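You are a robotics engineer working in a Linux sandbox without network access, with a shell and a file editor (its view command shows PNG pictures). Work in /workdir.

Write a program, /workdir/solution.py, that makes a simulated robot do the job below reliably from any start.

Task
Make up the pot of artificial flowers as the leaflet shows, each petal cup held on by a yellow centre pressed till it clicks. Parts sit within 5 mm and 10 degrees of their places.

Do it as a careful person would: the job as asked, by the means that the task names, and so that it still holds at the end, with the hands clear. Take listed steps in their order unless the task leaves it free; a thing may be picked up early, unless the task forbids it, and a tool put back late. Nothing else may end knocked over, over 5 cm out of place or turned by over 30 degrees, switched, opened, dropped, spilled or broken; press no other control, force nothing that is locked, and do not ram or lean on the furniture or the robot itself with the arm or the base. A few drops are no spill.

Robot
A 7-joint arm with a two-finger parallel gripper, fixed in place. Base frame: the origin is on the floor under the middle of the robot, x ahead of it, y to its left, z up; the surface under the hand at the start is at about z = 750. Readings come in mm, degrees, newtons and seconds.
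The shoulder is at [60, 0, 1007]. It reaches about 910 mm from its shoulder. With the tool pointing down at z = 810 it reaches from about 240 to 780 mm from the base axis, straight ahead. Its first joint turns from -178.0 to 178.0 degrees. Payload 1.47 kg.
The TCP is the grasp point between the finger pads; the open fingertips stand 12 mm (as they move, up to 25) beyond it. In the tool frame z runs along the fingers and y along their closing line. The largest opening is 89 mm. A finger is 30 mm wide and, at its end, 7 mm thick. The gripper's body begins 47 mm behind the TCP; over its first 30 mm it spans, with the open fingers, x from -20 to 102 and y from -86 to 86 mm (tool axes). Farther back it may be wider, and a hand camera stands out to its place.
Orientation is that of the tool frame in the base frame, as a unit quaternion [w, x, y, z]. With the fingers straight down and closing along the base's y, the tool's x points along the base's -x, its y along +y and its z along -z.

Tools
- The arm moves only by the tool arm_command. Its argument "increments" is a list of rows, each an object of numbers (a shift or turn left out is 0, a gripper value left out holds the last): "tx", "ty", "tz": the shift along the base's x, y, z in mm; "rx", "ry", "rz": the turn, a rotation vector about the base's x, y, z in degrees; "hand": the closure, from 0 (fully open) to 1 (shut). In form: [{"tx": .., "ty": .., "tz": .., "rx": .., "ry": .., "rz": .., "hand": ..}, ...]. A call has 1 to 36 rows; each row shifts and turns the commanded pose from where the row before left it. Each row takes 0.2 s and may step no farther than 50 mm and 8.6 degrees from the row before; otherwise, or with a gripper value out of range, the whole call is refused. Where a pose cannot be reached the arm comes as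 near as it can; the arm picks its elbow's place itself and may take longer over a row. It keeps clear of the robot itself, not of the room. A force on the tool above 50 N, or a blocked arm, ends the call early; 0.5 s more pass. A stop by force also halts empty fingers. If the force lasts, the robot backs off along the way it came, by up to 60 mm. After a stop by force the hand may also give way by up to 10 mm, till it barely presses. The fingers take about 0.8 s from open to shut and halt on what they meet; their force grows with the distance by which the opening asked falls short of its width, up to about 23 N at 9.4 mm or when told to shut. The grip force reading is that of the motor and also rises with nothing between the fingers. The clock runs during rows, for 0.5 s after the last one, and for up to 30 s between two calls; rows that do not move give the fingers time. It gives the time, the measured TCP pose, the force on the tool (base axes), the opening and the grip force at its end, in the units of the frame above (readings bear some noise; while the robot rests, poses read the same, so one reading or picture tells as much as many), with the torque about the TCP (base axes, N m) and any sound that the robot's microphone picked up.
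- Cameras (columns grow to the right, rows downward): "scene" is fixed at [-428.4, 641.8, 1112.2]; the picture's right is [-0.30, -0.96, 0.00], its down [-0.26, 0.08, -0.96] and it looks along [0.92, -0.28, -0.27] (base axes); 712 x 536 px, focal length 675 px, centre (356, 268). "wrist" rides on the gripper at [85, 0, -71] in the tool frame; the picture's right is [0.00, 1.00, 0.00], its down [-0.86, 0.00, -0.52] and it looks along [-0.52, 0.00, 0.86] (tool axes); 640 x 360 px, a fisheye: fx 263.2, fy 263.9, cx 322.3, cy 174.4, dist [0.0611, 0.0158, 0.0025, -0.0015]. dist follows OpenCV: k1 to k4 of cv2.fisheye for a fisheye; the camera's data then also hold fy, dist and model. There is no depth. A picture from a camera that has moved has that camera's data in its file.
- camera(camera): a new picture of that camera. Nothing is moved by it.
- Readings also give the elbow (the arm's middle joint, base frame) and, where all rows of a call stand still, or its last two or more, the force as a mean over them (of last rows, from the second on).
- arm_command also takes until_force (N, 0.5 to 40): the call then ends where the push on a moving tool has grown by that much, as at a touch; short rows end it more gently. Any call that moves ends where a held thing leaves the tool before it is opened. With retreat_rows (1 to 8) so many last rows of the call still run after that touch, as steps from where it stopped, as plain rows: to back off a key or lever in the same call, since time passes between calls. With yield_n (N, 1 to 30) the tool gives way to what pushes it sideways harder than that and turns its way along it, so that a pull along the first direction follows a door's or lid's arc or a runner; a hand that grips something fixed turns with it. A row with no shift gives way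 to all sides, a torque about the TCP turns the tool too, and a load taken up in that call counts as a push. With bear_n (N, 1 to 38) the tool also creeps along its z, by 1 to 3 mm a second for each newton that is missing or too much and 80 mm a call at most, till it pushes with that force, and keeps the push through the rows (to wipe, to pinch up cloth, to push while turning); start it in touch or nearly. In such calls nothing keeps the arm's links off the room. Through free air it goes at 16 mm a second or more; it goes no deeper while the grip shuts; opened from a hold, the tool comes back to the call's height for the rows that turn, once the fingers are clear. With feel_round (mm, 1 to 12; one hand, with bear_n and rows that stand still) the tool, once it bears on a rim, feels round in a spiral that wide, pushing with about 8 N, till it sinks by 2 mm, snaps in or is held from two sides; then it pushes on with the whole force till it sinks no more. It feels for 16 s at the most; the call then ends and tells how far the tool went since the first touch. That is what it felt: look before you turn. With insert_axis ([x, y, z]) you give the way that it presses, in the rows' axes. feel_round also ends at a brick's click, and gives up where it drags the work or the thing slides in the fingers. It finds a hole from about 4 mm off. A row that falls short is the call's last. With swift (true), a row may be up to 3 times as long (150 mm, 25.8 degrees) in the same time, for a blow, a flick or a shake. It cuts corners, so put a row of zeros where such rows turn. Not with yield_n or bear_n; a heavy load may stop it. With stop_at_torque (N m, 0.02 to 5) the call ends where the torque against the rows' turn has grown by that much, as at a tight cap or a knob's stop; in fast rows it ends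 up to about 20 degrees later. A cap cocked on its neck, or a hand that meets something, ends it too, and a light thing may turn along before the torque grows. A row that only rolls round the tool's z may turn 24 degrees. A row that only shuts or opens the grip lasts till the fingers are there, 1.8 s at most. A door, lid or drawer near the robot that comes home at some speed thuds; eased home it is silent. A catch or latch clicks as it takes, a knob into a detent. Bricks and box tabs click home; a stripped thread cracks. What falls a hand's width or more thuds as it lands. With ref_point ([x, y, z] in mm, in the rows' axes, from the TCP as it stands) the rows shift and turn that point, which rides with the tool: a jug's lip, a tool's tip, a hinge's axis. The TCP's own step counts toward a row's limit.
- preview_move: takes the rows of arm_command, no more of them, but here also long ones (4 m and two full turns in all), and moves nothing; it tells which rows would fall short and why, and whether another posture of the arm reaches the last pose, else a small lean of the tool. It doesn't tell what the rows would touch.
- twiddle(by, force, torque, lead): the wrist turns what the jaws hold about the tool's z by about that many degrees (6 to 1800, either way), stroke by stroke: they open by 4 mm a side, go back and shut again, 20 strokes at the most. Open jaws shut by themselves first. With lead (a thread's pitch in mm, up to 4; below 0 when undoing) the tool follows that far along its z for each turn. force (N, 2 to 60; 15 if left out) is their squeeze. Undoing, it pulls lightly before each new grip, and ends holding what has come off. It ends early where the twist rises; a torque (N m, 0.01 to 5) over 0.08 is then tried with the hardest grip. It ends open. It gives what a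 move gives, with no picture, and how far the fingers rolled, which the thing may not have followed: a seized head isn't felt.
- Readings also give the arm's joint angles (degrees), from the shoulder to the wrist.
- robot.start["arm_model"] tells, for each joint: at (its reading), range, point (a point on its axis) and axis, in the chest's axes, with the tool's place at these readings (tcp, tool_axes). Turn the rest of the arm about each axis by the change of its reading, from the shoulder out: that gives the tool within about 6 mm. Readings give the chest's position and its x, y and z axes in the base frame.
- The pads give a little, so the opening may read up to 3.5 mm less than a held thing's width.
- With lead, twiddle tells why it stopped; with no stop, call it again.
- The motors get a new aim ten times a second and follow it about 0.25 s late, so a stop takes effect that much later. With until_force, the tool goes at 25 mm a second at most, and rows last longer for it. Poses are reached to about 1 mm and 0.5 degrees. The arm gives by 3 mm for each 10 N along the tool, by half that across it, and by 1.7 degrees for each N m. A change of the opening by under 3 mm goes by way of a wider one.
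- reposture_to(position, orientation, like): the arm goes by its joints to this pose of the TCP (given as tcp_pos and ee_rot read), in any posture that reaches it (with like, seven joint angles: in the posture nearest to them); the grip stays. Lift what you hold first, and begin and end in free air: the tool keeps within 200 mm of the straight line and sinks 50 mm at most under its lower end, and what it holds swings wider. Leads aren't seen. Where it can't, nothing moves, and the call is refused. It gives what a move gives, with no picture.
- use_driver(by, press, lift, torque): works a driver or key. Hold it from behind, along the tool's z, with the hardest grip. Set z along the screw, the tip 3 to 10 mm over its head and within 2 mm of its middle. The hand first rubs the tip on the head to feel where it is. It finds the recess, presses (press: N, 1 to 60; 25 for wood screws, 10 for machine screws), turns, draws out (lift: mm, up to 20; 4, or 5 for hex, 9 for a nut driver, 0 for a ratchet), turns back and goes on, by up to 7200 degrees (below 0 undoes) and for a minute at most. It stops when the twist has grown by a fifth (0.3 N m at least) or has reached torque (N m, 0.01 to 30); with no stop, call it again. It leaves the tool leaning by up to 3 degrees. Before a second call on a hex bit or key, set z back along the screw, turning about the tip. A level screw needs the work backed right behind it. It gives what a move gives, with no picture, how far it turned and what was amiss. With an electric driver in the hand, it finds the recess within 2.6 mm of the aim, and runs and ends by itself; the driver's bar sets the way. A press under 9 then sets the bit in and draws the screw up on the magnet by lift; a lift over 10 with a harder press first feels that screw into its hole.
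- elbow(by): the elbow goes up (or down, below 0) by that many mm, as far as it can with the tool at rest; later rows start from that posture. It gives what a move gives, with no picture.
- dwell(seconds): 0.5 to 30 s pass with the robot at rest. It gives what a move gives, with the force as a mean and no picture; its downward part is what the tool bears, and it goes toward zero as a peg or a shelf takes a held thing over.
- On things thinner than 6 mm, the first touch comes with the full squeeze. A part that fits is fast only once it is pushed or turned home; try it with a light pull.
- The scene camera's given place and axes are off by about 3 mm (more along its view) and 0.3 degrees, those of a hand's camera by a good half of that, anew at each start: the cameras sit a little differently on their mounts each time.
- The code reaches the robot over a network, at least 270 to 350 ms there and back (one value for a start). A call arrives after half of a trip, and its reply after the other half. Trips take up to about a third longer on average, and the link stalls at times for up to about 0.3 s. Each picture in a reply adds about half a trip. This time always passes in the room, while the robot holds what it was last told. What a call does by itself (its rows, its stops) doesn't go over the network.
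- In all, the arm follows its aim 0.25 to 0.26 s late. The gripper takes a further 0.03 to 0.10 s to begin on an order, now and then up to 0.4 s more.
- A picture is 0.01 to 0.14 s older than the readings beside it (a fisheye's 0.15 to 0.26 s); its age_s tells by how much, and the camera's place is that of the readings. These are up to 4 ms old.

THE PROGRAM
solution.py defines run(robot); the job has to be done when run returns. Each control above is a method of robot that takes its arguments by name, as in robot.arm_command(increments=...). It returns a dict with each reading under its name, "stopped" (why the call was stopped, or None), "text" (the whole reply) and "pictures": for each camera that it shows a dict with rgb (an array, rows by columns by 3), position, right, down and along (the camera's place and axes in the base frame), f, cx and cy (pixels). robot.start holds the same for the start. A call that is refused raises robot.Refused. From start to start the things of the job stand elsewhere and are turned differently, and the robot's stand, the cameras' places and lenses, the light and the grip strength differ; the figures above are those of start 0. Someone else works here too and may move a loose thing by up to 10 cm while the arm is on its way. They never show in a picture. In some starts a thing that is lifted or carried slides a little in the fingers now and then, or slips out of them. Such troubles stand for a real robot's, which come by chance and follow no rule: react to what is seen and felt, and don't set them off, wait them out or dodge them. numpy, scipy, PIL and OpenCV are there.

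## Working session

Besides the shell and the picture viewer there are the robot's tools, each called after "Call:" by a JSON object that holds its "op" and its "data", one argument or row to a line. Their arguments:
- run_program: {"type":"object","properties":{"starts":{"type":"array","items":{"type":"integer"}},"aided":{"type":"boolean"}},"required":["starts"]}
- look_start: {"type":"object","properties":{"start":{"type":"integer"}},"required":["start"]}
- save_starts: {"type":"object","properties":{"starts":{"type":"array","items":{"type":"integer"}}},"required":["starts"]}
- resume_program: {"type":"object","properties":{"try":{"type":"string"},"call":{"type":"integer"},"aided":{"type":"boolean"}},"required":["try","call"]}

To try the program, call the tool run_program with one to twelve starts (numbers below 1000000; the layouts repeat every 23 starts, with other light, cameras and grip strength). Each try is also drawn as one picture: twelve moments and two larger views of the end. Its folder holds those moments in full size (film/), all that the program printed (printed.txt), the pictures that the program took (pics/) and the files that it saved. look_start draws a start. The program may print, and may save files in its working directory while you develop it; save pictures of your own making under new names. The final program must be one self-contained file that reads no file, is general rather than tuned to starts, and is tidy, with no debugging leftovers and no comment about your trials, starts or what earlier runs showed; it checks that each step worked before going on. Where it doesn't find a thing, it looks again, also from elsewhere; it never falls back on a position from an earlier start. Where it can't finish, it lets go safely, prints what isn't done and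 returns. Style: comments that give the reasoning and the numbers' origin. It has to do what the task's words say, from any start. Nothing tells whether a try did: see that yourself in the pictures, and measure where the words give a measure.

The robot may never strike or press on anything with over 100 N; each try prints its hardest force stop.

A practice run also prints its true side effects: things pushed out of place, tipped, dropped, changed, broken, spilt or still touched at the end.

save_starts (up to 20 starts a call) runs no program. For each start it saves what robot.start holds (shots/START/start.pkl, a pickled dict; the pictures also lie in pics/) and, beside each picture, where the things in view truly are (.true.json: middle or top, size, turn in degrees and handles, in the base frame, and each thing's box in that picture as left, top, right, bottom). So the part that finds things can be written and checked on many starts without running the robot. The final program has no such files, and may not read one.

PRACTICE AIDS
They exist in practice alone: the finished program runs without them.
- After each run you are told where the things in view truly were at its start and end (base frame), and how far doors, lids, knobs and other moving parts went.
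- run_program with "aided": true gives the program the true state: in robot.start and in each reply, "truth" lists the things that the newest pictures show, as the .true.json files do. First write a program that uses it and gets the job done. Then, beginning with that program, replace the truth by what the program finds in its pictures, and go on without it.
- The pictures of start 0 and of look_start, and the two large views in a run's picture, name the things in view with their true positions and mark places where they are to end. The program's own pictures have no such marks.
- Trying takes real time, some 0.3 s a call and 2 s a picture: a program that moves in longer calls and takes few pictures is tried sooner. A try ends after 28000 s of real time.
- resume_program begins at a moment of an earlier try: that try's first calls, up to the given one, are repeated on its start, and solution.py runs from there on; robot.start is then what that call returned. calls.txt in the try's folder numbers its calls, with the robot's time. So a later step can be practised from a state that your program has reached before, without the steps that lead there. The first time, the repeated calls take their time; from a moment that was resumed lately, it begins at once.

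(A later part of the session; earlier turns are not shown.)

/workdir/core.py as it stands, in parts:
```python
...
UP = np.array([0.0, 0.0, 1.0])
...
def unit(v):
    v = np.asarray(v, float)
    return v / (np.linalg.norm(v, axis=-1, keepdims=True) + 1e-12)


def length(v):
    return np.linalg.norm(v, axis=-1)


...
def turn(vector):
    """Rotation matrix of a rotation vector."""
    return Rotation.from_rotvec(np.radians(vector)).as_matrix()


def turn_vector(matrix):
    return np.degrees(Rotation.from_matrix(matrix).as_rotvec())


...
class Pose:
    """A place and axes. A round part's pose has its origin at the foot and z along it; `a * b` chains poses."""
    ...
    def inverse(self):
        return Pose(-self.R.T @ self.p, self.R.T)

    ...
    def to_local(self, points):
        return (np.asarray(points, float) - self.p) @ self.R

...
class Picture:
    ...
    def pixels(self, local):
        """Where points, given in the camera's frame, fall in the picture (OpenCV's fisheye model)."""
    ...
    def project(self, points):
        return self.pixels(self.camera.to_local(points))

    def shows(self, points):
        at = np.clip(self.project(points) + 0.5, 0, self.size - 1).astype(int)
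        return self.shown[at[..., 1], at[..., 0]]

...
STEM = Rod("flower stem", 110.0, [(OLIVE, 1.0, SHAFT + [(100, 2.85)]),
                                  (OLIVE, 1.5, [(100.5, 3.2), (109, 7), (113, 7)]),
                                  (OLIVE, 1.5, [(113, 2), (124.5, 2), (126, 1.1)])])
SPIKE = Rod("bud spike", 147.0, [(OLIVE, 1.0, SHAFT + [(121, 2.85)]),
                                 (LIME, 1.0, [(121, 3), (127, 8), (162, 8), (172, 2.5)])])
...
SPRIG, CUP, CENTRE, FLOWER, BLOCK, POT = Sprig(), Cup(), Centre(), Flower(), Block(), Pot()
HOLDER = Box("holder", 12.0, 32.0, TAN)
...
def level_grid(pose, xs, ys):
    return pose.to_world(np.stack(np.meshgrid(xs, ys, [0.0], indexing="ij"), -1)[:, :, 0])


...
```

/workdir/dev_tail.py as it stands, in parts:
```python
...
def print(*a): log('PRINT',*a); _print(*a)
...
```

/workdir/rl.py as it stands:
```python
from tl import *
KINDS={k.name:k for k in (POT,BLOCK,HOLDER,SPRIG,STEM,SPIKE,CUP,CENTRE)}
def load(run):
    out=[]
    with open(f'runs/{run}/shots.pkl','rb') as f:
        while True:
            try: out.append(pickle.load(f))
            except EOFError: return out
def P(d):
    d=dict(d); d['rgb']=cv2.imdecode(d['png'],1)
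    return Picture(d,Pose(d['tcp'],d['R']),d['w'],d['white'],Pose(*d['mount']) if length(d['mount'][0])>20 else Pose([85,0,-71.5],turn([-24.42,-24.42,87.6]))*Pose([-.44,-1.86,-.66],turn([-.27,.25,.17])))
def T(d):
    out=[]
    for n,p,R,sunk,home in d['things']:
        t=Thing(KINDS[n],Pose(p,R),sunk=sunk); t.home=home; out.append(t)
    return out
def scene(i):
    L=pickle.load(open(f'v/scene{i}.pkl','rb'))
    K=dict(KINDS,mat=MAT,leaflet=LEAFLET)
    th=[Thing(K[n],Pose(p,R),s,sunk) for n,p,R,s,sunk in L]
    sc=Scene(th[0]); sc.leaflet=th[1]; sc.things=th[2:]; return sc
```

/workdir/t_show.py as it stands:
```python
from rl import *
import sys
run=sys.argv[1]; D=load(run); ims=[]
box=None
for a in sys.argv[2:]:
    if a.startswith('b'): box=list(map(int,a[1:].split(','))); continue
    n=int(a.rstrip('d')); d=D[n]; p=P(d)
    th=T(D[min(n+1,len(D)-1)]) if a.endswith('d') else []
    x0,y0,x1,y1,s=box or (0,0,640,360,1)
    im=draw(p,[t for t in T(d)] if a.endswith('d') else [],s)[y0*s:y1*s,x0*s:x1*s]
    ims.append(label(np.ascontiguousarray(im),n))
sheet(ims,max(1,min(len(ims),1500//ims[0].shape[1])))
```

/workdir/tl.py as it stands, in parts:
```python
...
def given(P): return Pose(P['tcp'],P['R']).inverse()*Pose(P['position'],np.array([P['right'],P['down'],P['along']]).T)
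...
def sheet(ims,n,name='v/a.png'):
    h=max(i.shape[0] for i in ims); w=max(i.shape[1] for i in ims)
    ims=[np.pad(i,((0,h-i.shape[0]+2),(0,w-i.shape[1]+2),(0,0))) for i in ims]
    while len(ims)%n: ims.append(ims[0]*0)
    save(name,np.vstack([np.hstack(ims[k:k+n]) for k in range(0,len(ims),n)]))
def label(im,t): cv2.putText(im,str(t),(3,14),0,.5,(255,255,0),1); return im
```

View /workdir/v/a.png

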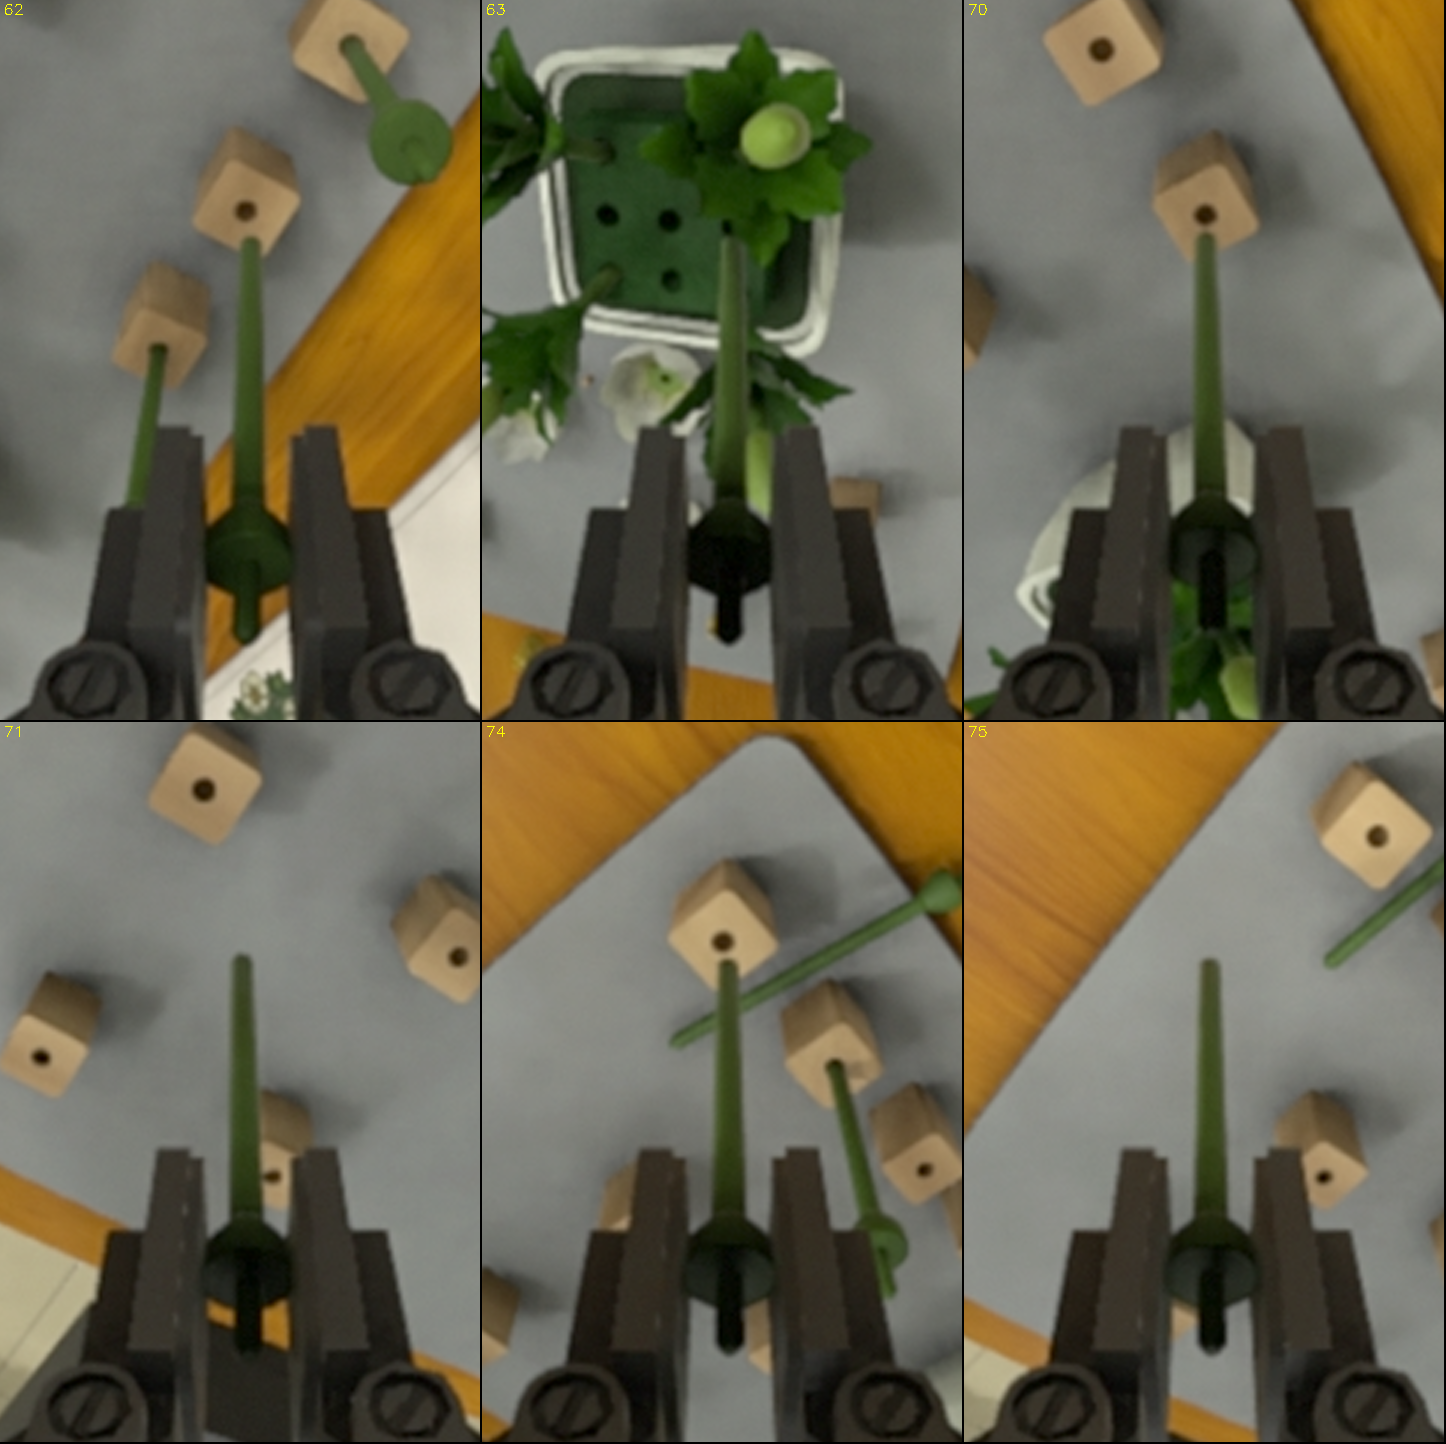

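```bash
cd /workdir && python - <<'E'
from rl import *
D=load('022_start7')
G=[given(d) for d in D]
p=np.array([g.p for g in G]); r=np.array([turn_vector(g.R@G[0].R.T) for g in G])
np.set_printoptions(precision=2,suppress=True,linewidth=150)
print(p.mean(0),p.std(0),r.std(0))
for i in range(0,60,2): print(i,D[i]['tcp'],p[i]-p.mean(0),r[i]-r.mean(0))
E
```

```text
[ 85.26  -0.22 -71.43] [0.64 0.5  0.25] [0.05 0.06 0.05]
0 [ 462.2  215.1 1109.9] [-0.47 -0.26 -0.4 ] [0.09 0.04 0.06]
2 [280.4 211.5 986.6] [-0.59  0.01 -0.45] [-0.   -0.09 -0.01]
4 [ 280.8 -188.5  988.2] [-0.53 -0.05 -0.3 ] [ 0.02 -0.09 -0.08]
6 [470.8  10.1 988.6] [-0.71 -0.01 -0.16] [ 0.03 -0.03 -0.07]
8 [472.3 409.6 989.6] [-0.48  0.1  -0.17] [-0.01 -0.04  0.03]
10 [354.1 113.1 858.8] [ 0.39 -0.38  0.18] [ 0.06  0.04 -0.03]
12 [317.8 162.8 858.4] [-0.91  0.81 -0.3 ] [-0.01  0.03 -0.  ]
14 [304.7 163.4 833.1] [-0.61  0.63 -0.12] [-0.05 -0.03 -0.11]
16 [335.9 137.8 826.5] [-1.01  0.46 -0.34] [-0.08 -0.08 -0.02]
18 [506.4 106.  880.1] [-0.56  0.66 -0.08] [-0.03 -0.03 -0.08]
20 [441.9 322.8 868.2] [-0.89 -0.02 -0.09] [-0.06 -0.04 -0.04]
22 [442.4 362.3 821.4] [0.25 0.8  0.01] [-0.06 -0.07 -0.02]
24 [556.  156.4 955.7] [-0.14  0.84 -0.16] [-0.04 -0.08  0.05]
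26 [536.9 487.1 838.1] [-0.52 -0.93  0.08] [ 0.02 -0.03  0.06]
28 [534.  479.6 840.9] [-0.18 -0.42 -0.19] [-0.03  0.03  0.05]
30 [528.8 468.  837.6] [-0.47  1.23 -0.39] [-0.01 -0.    0.09]
32 [535.  480.  838.2] [-0.23  1.    0.15] [ 0.02 -0.02 -0.  ]
34 [405.3 394.1 850.4] [-1.31  0.07  0.31] [-0.02  0.02  0.  ]
36 [369.5 417.7 832.8] [-0.42  0.34 -0.63] [ 0.02 -0.04 -0.02]
38 [448.  168.6 955.7] [-1.36  0.61  0.13] [ 0.01 -0.03  0.  ]
40 [363.2 283.1 871.3] [-0.52 -0.13 -0.16] [ 0.03 -0.06  0.02]
42 [351.2 323.3 824.2] [ 0.39 -0.24 -0.34] [-0.02  0.05  0.  ]
44 [337.9 383.7 872.3] [-0.11 -0.66  0.28] [ 0.   -0.03 -0.02]
46 [299.4 412.6 822.1] [-0.32  0.35 -0.25] [ 0.07 -0.07 -0.08]
48 [459.9  59.8 956.3] [-0.81 -0.61  0.14] [ 0.01 -0.04  0.02]
50 [651.8 -16.1 827.9] [ 0.67 -0.3   0.19] [-0.05  0.02 -0.07]
52 [350.  132.7 838.6] [ 0.27 -0.5   0.04] [ 0.09 -0.01 -0.04]
54 [353.6  39.1 839.3] [ 0.56 -0.5   0.18] [ 0.01 -0.04  0.07]
56 [356.   26.8 835.1] [ 0.57 -0.42  0.34] [ 0.01 -0.07 -0.03]
58 [569.9  46.4 955.8] [ 0.35 -0.4  -0.11] [-0.03 -0.05 -0.08]
```

```bash
cd /workdir && cat > t_wander.py <<'E'
from rl import *
D=load('022_start7')
m0=Pose([85.26,-.22,-71.43],given(D[0]).R)
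np.set_printoptions(precision=2,suppress=True,linewidth=150)
def cam(d,mode):
    if mode=='tcp': return Pose(d['tcp'],d['R'])*Pose(*d['mount'])
    return Pose(d['position'],np.array([d['right'],d['down'],d['along']]).T)*m0.inverse()*Pose(*d['mount'])
res={'tcp':[],'given':[]}
for a,b in [(i,i+1) for i in list(range(107,115))+list(range(122,130))+list(range(137,144))+[63,64,65]]:
    A,B=P(D[a]),P(D[b]); ga,gb=[cv2.cvtColor(x.rgb,cv2.COLOR_RGB2GRAY) for x in (A,B)]
    # points on the mat plane
    pts=level_grid(Pose(UP*758),np.arange(340,660,10.),np.arange(-150,400,10.)).reshape(-1,3)
    for mode in res:
        A.camera,B.camera=cam(D[a],mode),cam(D[b],mode)
        holders=[t.pose.p+UP*32 for t in T(D[60]) if t.kind is HOLDER]+[t.pose.p+UP*6 for t in T(D[100]) if t.kind is CUP and t.home is None]
        X=np.array([h for h in holders if A.shows(h) and B.shows(h)])
        if len(X)<2: continue
        ua=A.project(X).astype(np.float32); ub=B.project(X).astype(np.float32)
        got,st,_=cv2.calcOpticalFlowPyrLK(ga,gb,ua,ub.copy(),winSize=(15,15),maxLevel=0,flags=cv2.OPTFLOW_USE_INITIAL_FLOW)
        e=(got-ub)[st[:,0]>0]*(length(X-A.camera.p)[st[:,0]>0,None]/263)
        res[mode].append(np.median(e,0))
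for k,v in res.items(): print(k,len(v),np.sqrt(np.mean(np.array(v)**2,0)))
E
python t_wander.py
```

```text
tcp 26 [0.29 0.37]
given 26 [0.19 0.15]
```

```bash
cd /workdir && cat > t_wander2.py <<'E'
from rl import *
D=load('022_start7')
m0=Pose([85.26,-.22,-71.43],given(D[0]).R)
np.set_printoptions(precision=2,suppress=True,linewidth=150)
H=[t.pose.p+UP*31 for t in T(D[14]) if t.kind is HOLDER]
st=[t.pose.p for t in T(D[14]) if t.kind in(STEM,SPIKE)]
H=[h for h in H if min(length((h-s)[:2]) for s in st)>10]
print(len(H))
obs=[]
for n,d in enumerate(D):
    if n<14: continue
    p=P(d); g=cv2.cvtColor(p.rgb,cv2.COLOR_RGB2GRAY).astype(np.float32)
    for k,h in enumerate(H):
        dist=length(h-p.camera.p)
        if not p.shows(h) or dist>260 or unit(p.camera.p-h)[2]<.75: continue
        u=p.project(h); r=263*6/dist
        for it in range(3):
            yy,xx=np.mgrid[:360,:640]; m=np.hypot(xx-u[0],yy-u[1])<r; ring=(np.hypot(xx-u[0],yy-u[1])<r*1.3)&~m
            bg=np.median(g[ring]); w=np.clip(bg*.75-g,0,None)*m
            if w.sum()<1: break
            u=np.array([(w*xx).sum(),(w*yy).sum()])/w.sum()
        if w.sum()>1 and g[ring].std()<.12*bg and g[int(u[1]+.5),int(u[0]+.5)]<.4*bg and length(u-p.project(h))<r: obs.append((n,k,u,p,dist))
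print(len(obs),len({o[0] for o in obs}))
for mode in('tcp','given'):
    base=[Pose(D[o[0]]['tcp'],D[o[0]]['R']) if mode=='tcp' else Pose(D[o[0]]['position'],np.array([D[o[0]][a] for a in('right','down','along')]).T)*m0.inverse() for o in obs]
    def f(x):
        x=x-10; m=Pose(*D[20]['mount'])*Pose(x[:3],turn(x[3:6])); X=np.array(H)+x[6:].reshape(-1,3)
        return np.ravel([(o[3].pixels((b*m).to_local(X[o[1]]))-o[2])*o[4]/263 for o,b in zip(obs,base)])
    r=least_squares(f,np.full(6+3*len(H),10.),diff_step=.003,loss='soft_l1',f_scale=.5)
    print(mode,'rms',np.sqrt(np.mean(r.fun**2)),'med',np.median(abs(r.fun)),r.x[:6]-10,(np.array(H)+r.x[6:].reshape(-1,3)-10))
E
python t_wander2.py
```

```text
4
47 31
tcp rms 0.15533733347636897 med 0.11533345855149556 [ 0.11 -0.03  1.36  0.09 -0.03  0.07] [[483.54 232.52 791.3 ]
 [383.83 322.59 791.33]
 [383.61 232.67 791.45]
 [483.83 322.38 791.46]]
given rms 0.13184628558050238 med 0.0784974968383352 [-0.1   0.56  0.66  0.24 -0.12  0.05] [[482.78 232.79 792.36]
 [382.99 322.91 792.45]
 [382.71 232.84 792.3 ]
 [482.96 322.63 792.35]]
```

```bash
cd /workdir && python - <<'E'
from rl import *
np.set_printoptions(precision=2,suppress=True,linewidth=150)
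for run in ('022_start7',):
  D=load(run)
  A=np.concatenate([np.c_[d['R'],np.eye(3)] for d in D]); b=np.concatenate([d['position']-d['tcp'] for d in D])
  x=np.linalg.lstsq(A,b,rcond=None)[0]; r=(A@x-b).reshape(-1,3); print(x,r.std(0)); print(r[100:120])
E
```

```text
[ 85.06  -0.01 -70.68  -0.74   0.26   0.83] [0.16 0.16 0.17]
[[ 0.01 -0.    0.31]
 [ 0.14 -0.01  0.06]
 [-0.02 -0.15  0.11]
 [ 0.11  0.04  0.04]
 [ 0.11  0.04 -0.16]
 [ 0.08 -0.11  0.4 ]
 [-0.05 -0.02 -0.14]
 [ 0.02  0.17  0.15]
 [-0.28 -0.03 -0.05]
 [ 0.3  -0.15  0.04]
 [ 0.11  0.08 -0.12]
 [ 0.25  0.09 -0.12]
 [-0.19 -0.06  0.38]
 [-0.14 -0.21 -0.02]
 [ 0.05  0.02 -0.01]
 [-0.04  0.03  0.19]
 [-0.02 -0.01 -0.36]
 [-0.06  0.02 -0.25]
 [ 0.17 -0.08 -0.18]
 [-0.23 -0.28  0.12]]
```

```bash
cd /workdir && grep "stock" runs/022_start7/log.txt | sed -n 2p | tr '>' '\n' | grep -v holder | tr '\n' ' '; python t_show.py 022_start7 b200,20,440,280,2 80 81 82 86 87 88 80d 81d 82d 86d 87d 88d
```

```text
c55 p13 stock <pot [508.3 107.3 792.6] t0.0 b-0 s0.98  <sprig [369.1 278.7 776.0] t70.6 b-43 s0.94  <sprig [447.0 307.5 773.2] t74.6 b95 s0.92  <sprig [519.8 446.2 767.2] t84.1 b68 s0.80  <sprig [666.8 -37.7 767.5] t84.5 b1 s0.69  <stem [583.9 226.5 826.2] t0.8 b121 s0.83  <spike [568.4 -53.6 848.8] t0.5 b75 s0.76  <stem [584.2 392.6 826.0] t1.0 b-125 s0.47  <stem [584.1 338.3 825.7] t1.5 b-118 s0.69  <stem [584.0 281.9 826.2] t0.6 b146 s0.71  <cup [396.6 29.5 770.2] t1.6 b11 s0.74  <cup [337.4 -120.5 771.1] t2.2 b6 s0.71  <cup [478.1 1.3 770.6] t2.3 b-34 s0.71  <cup [474.8 -82.8 770.4] t1.3 b-58 s0.69  <centre [507.0 -141.7 772.1] t0.0 b0 s0.97  <centre [429.7 -197.5 772.7] t0.0 b0 s0.97  <centre [366.6 -236.9 765.4] t0.0 b0 s0.93  <centre [593.4 -141.9 771.6] t0.0 b0 s0.87  
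```

View /workdir/v/a.png

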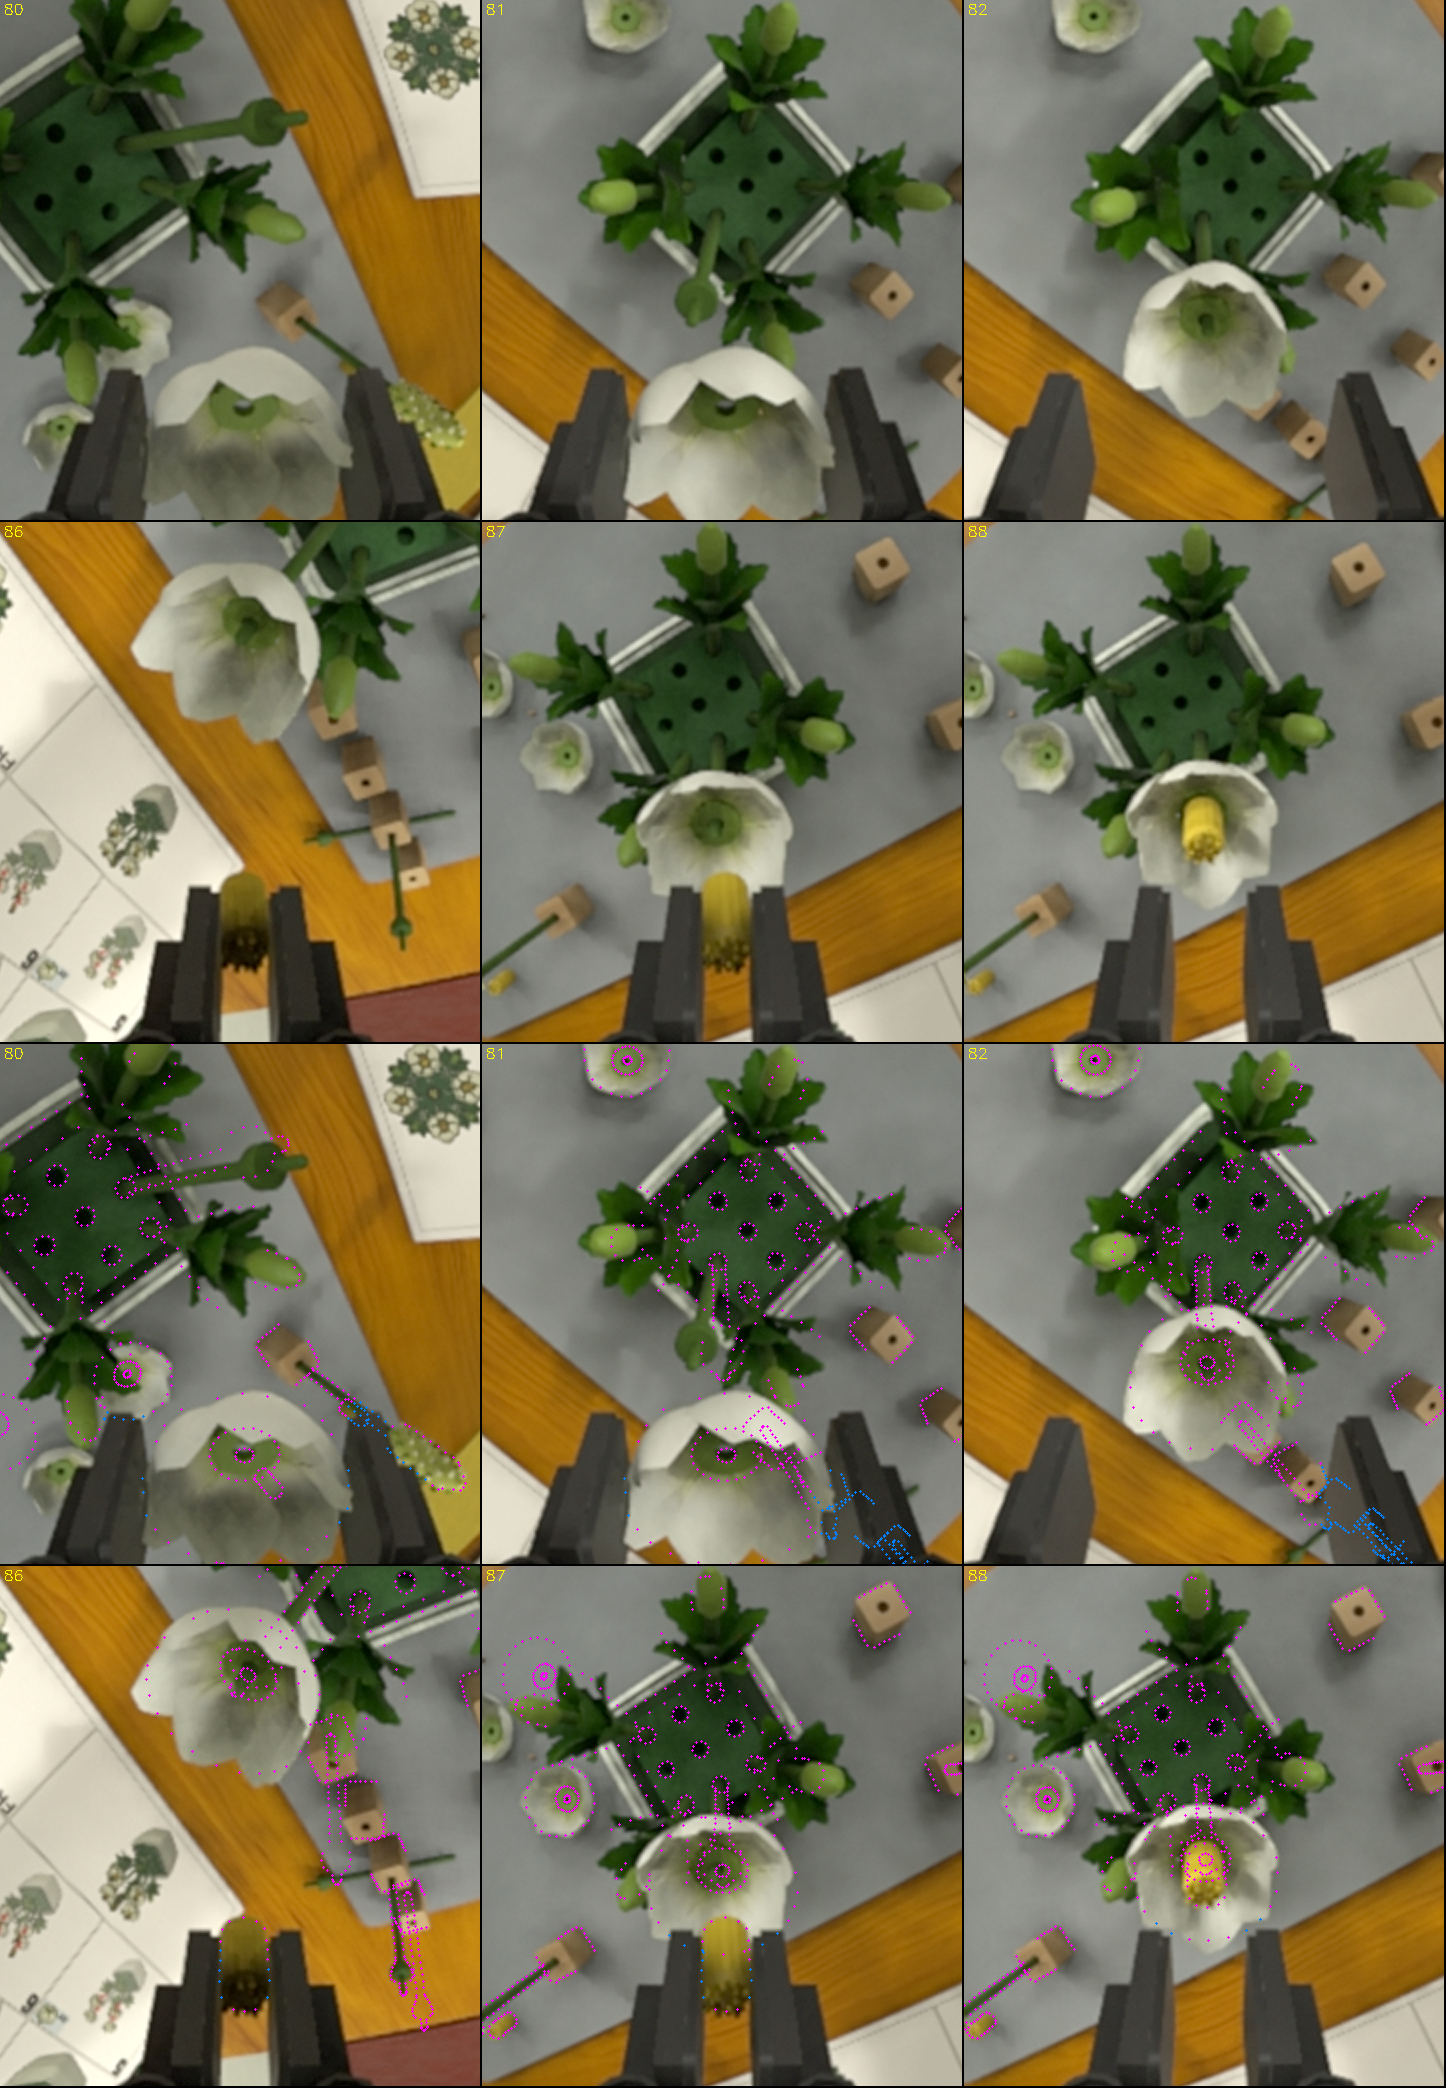

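```bash
cd /workdir && cat > t_zoom.py <<'E'
from rl import *
import sys
def zoom(p,X,h=24,s=8):
    u=p.project(np.array(X,float)); M=np.array([[s,0,(h-u[0])*s],[0,s,(h-u[1])*s]],np.float32)
    return cv2.warpAffine(np.clip((p.rgb/255.)**.75*255,0,255).astype(np.uint8),M,(2*h*s,2*h*s),flags=cv2.INTER_CUBIC)
if __name__=='__main__':
  D=load(sys.argv[1]); X=np.array(eval(sys.argv[2]),float)
  sheet([label(zoom(P(D[int(n)]),X),n) for n in sys.argv[3:]],4)
E
python t_zoom.py 022_start7 "[561,105,925]" 80 81 82 86 87 88 99 100
```

```text
(no output)
```

View /workdir/v/a.png

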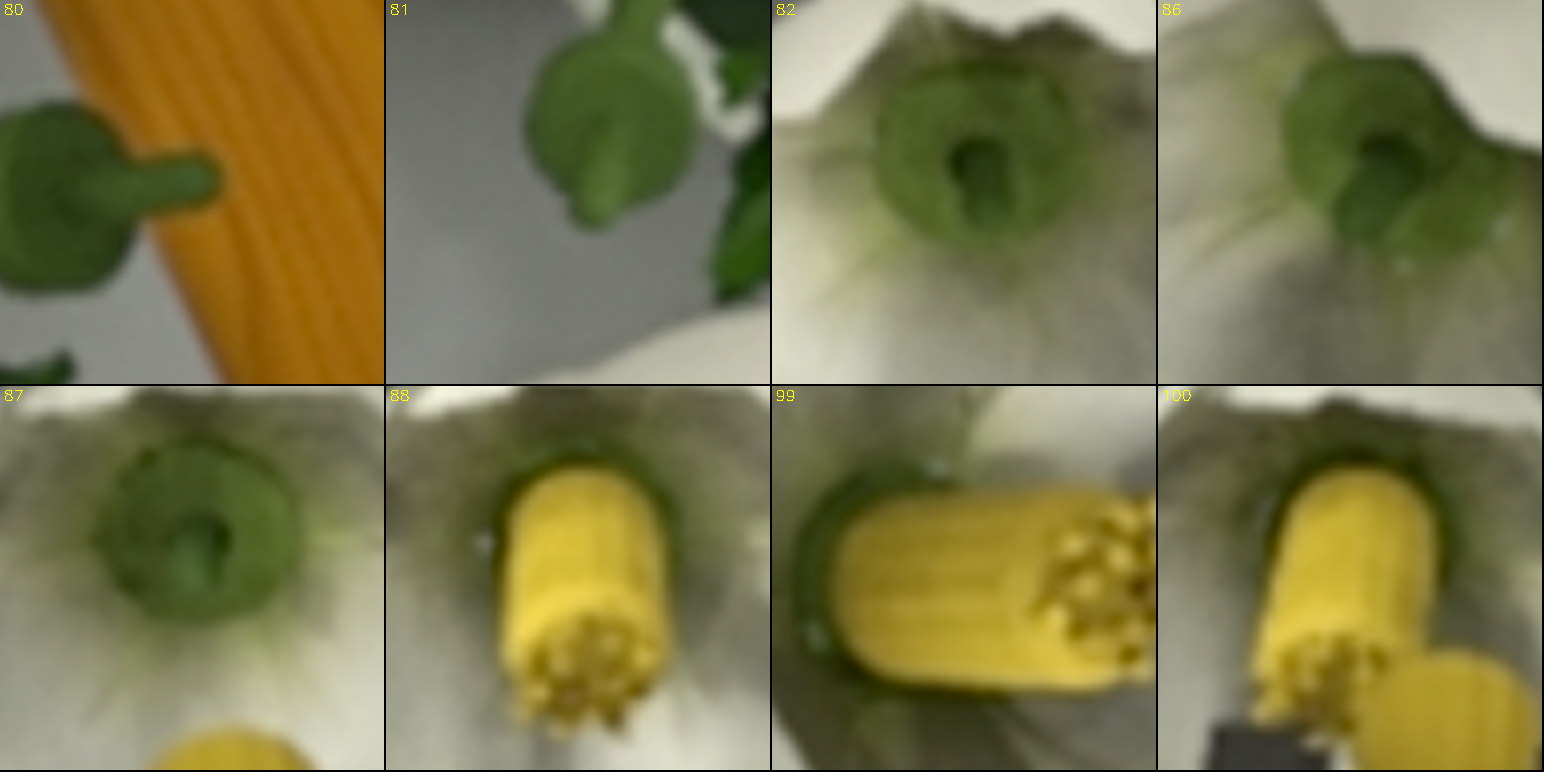

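```bash
cd /workdir && python t_show.py 022_start7 b200,60,440,300,2 21 22 26 30 32 33 54 56 57
```

```text
(no output)
```

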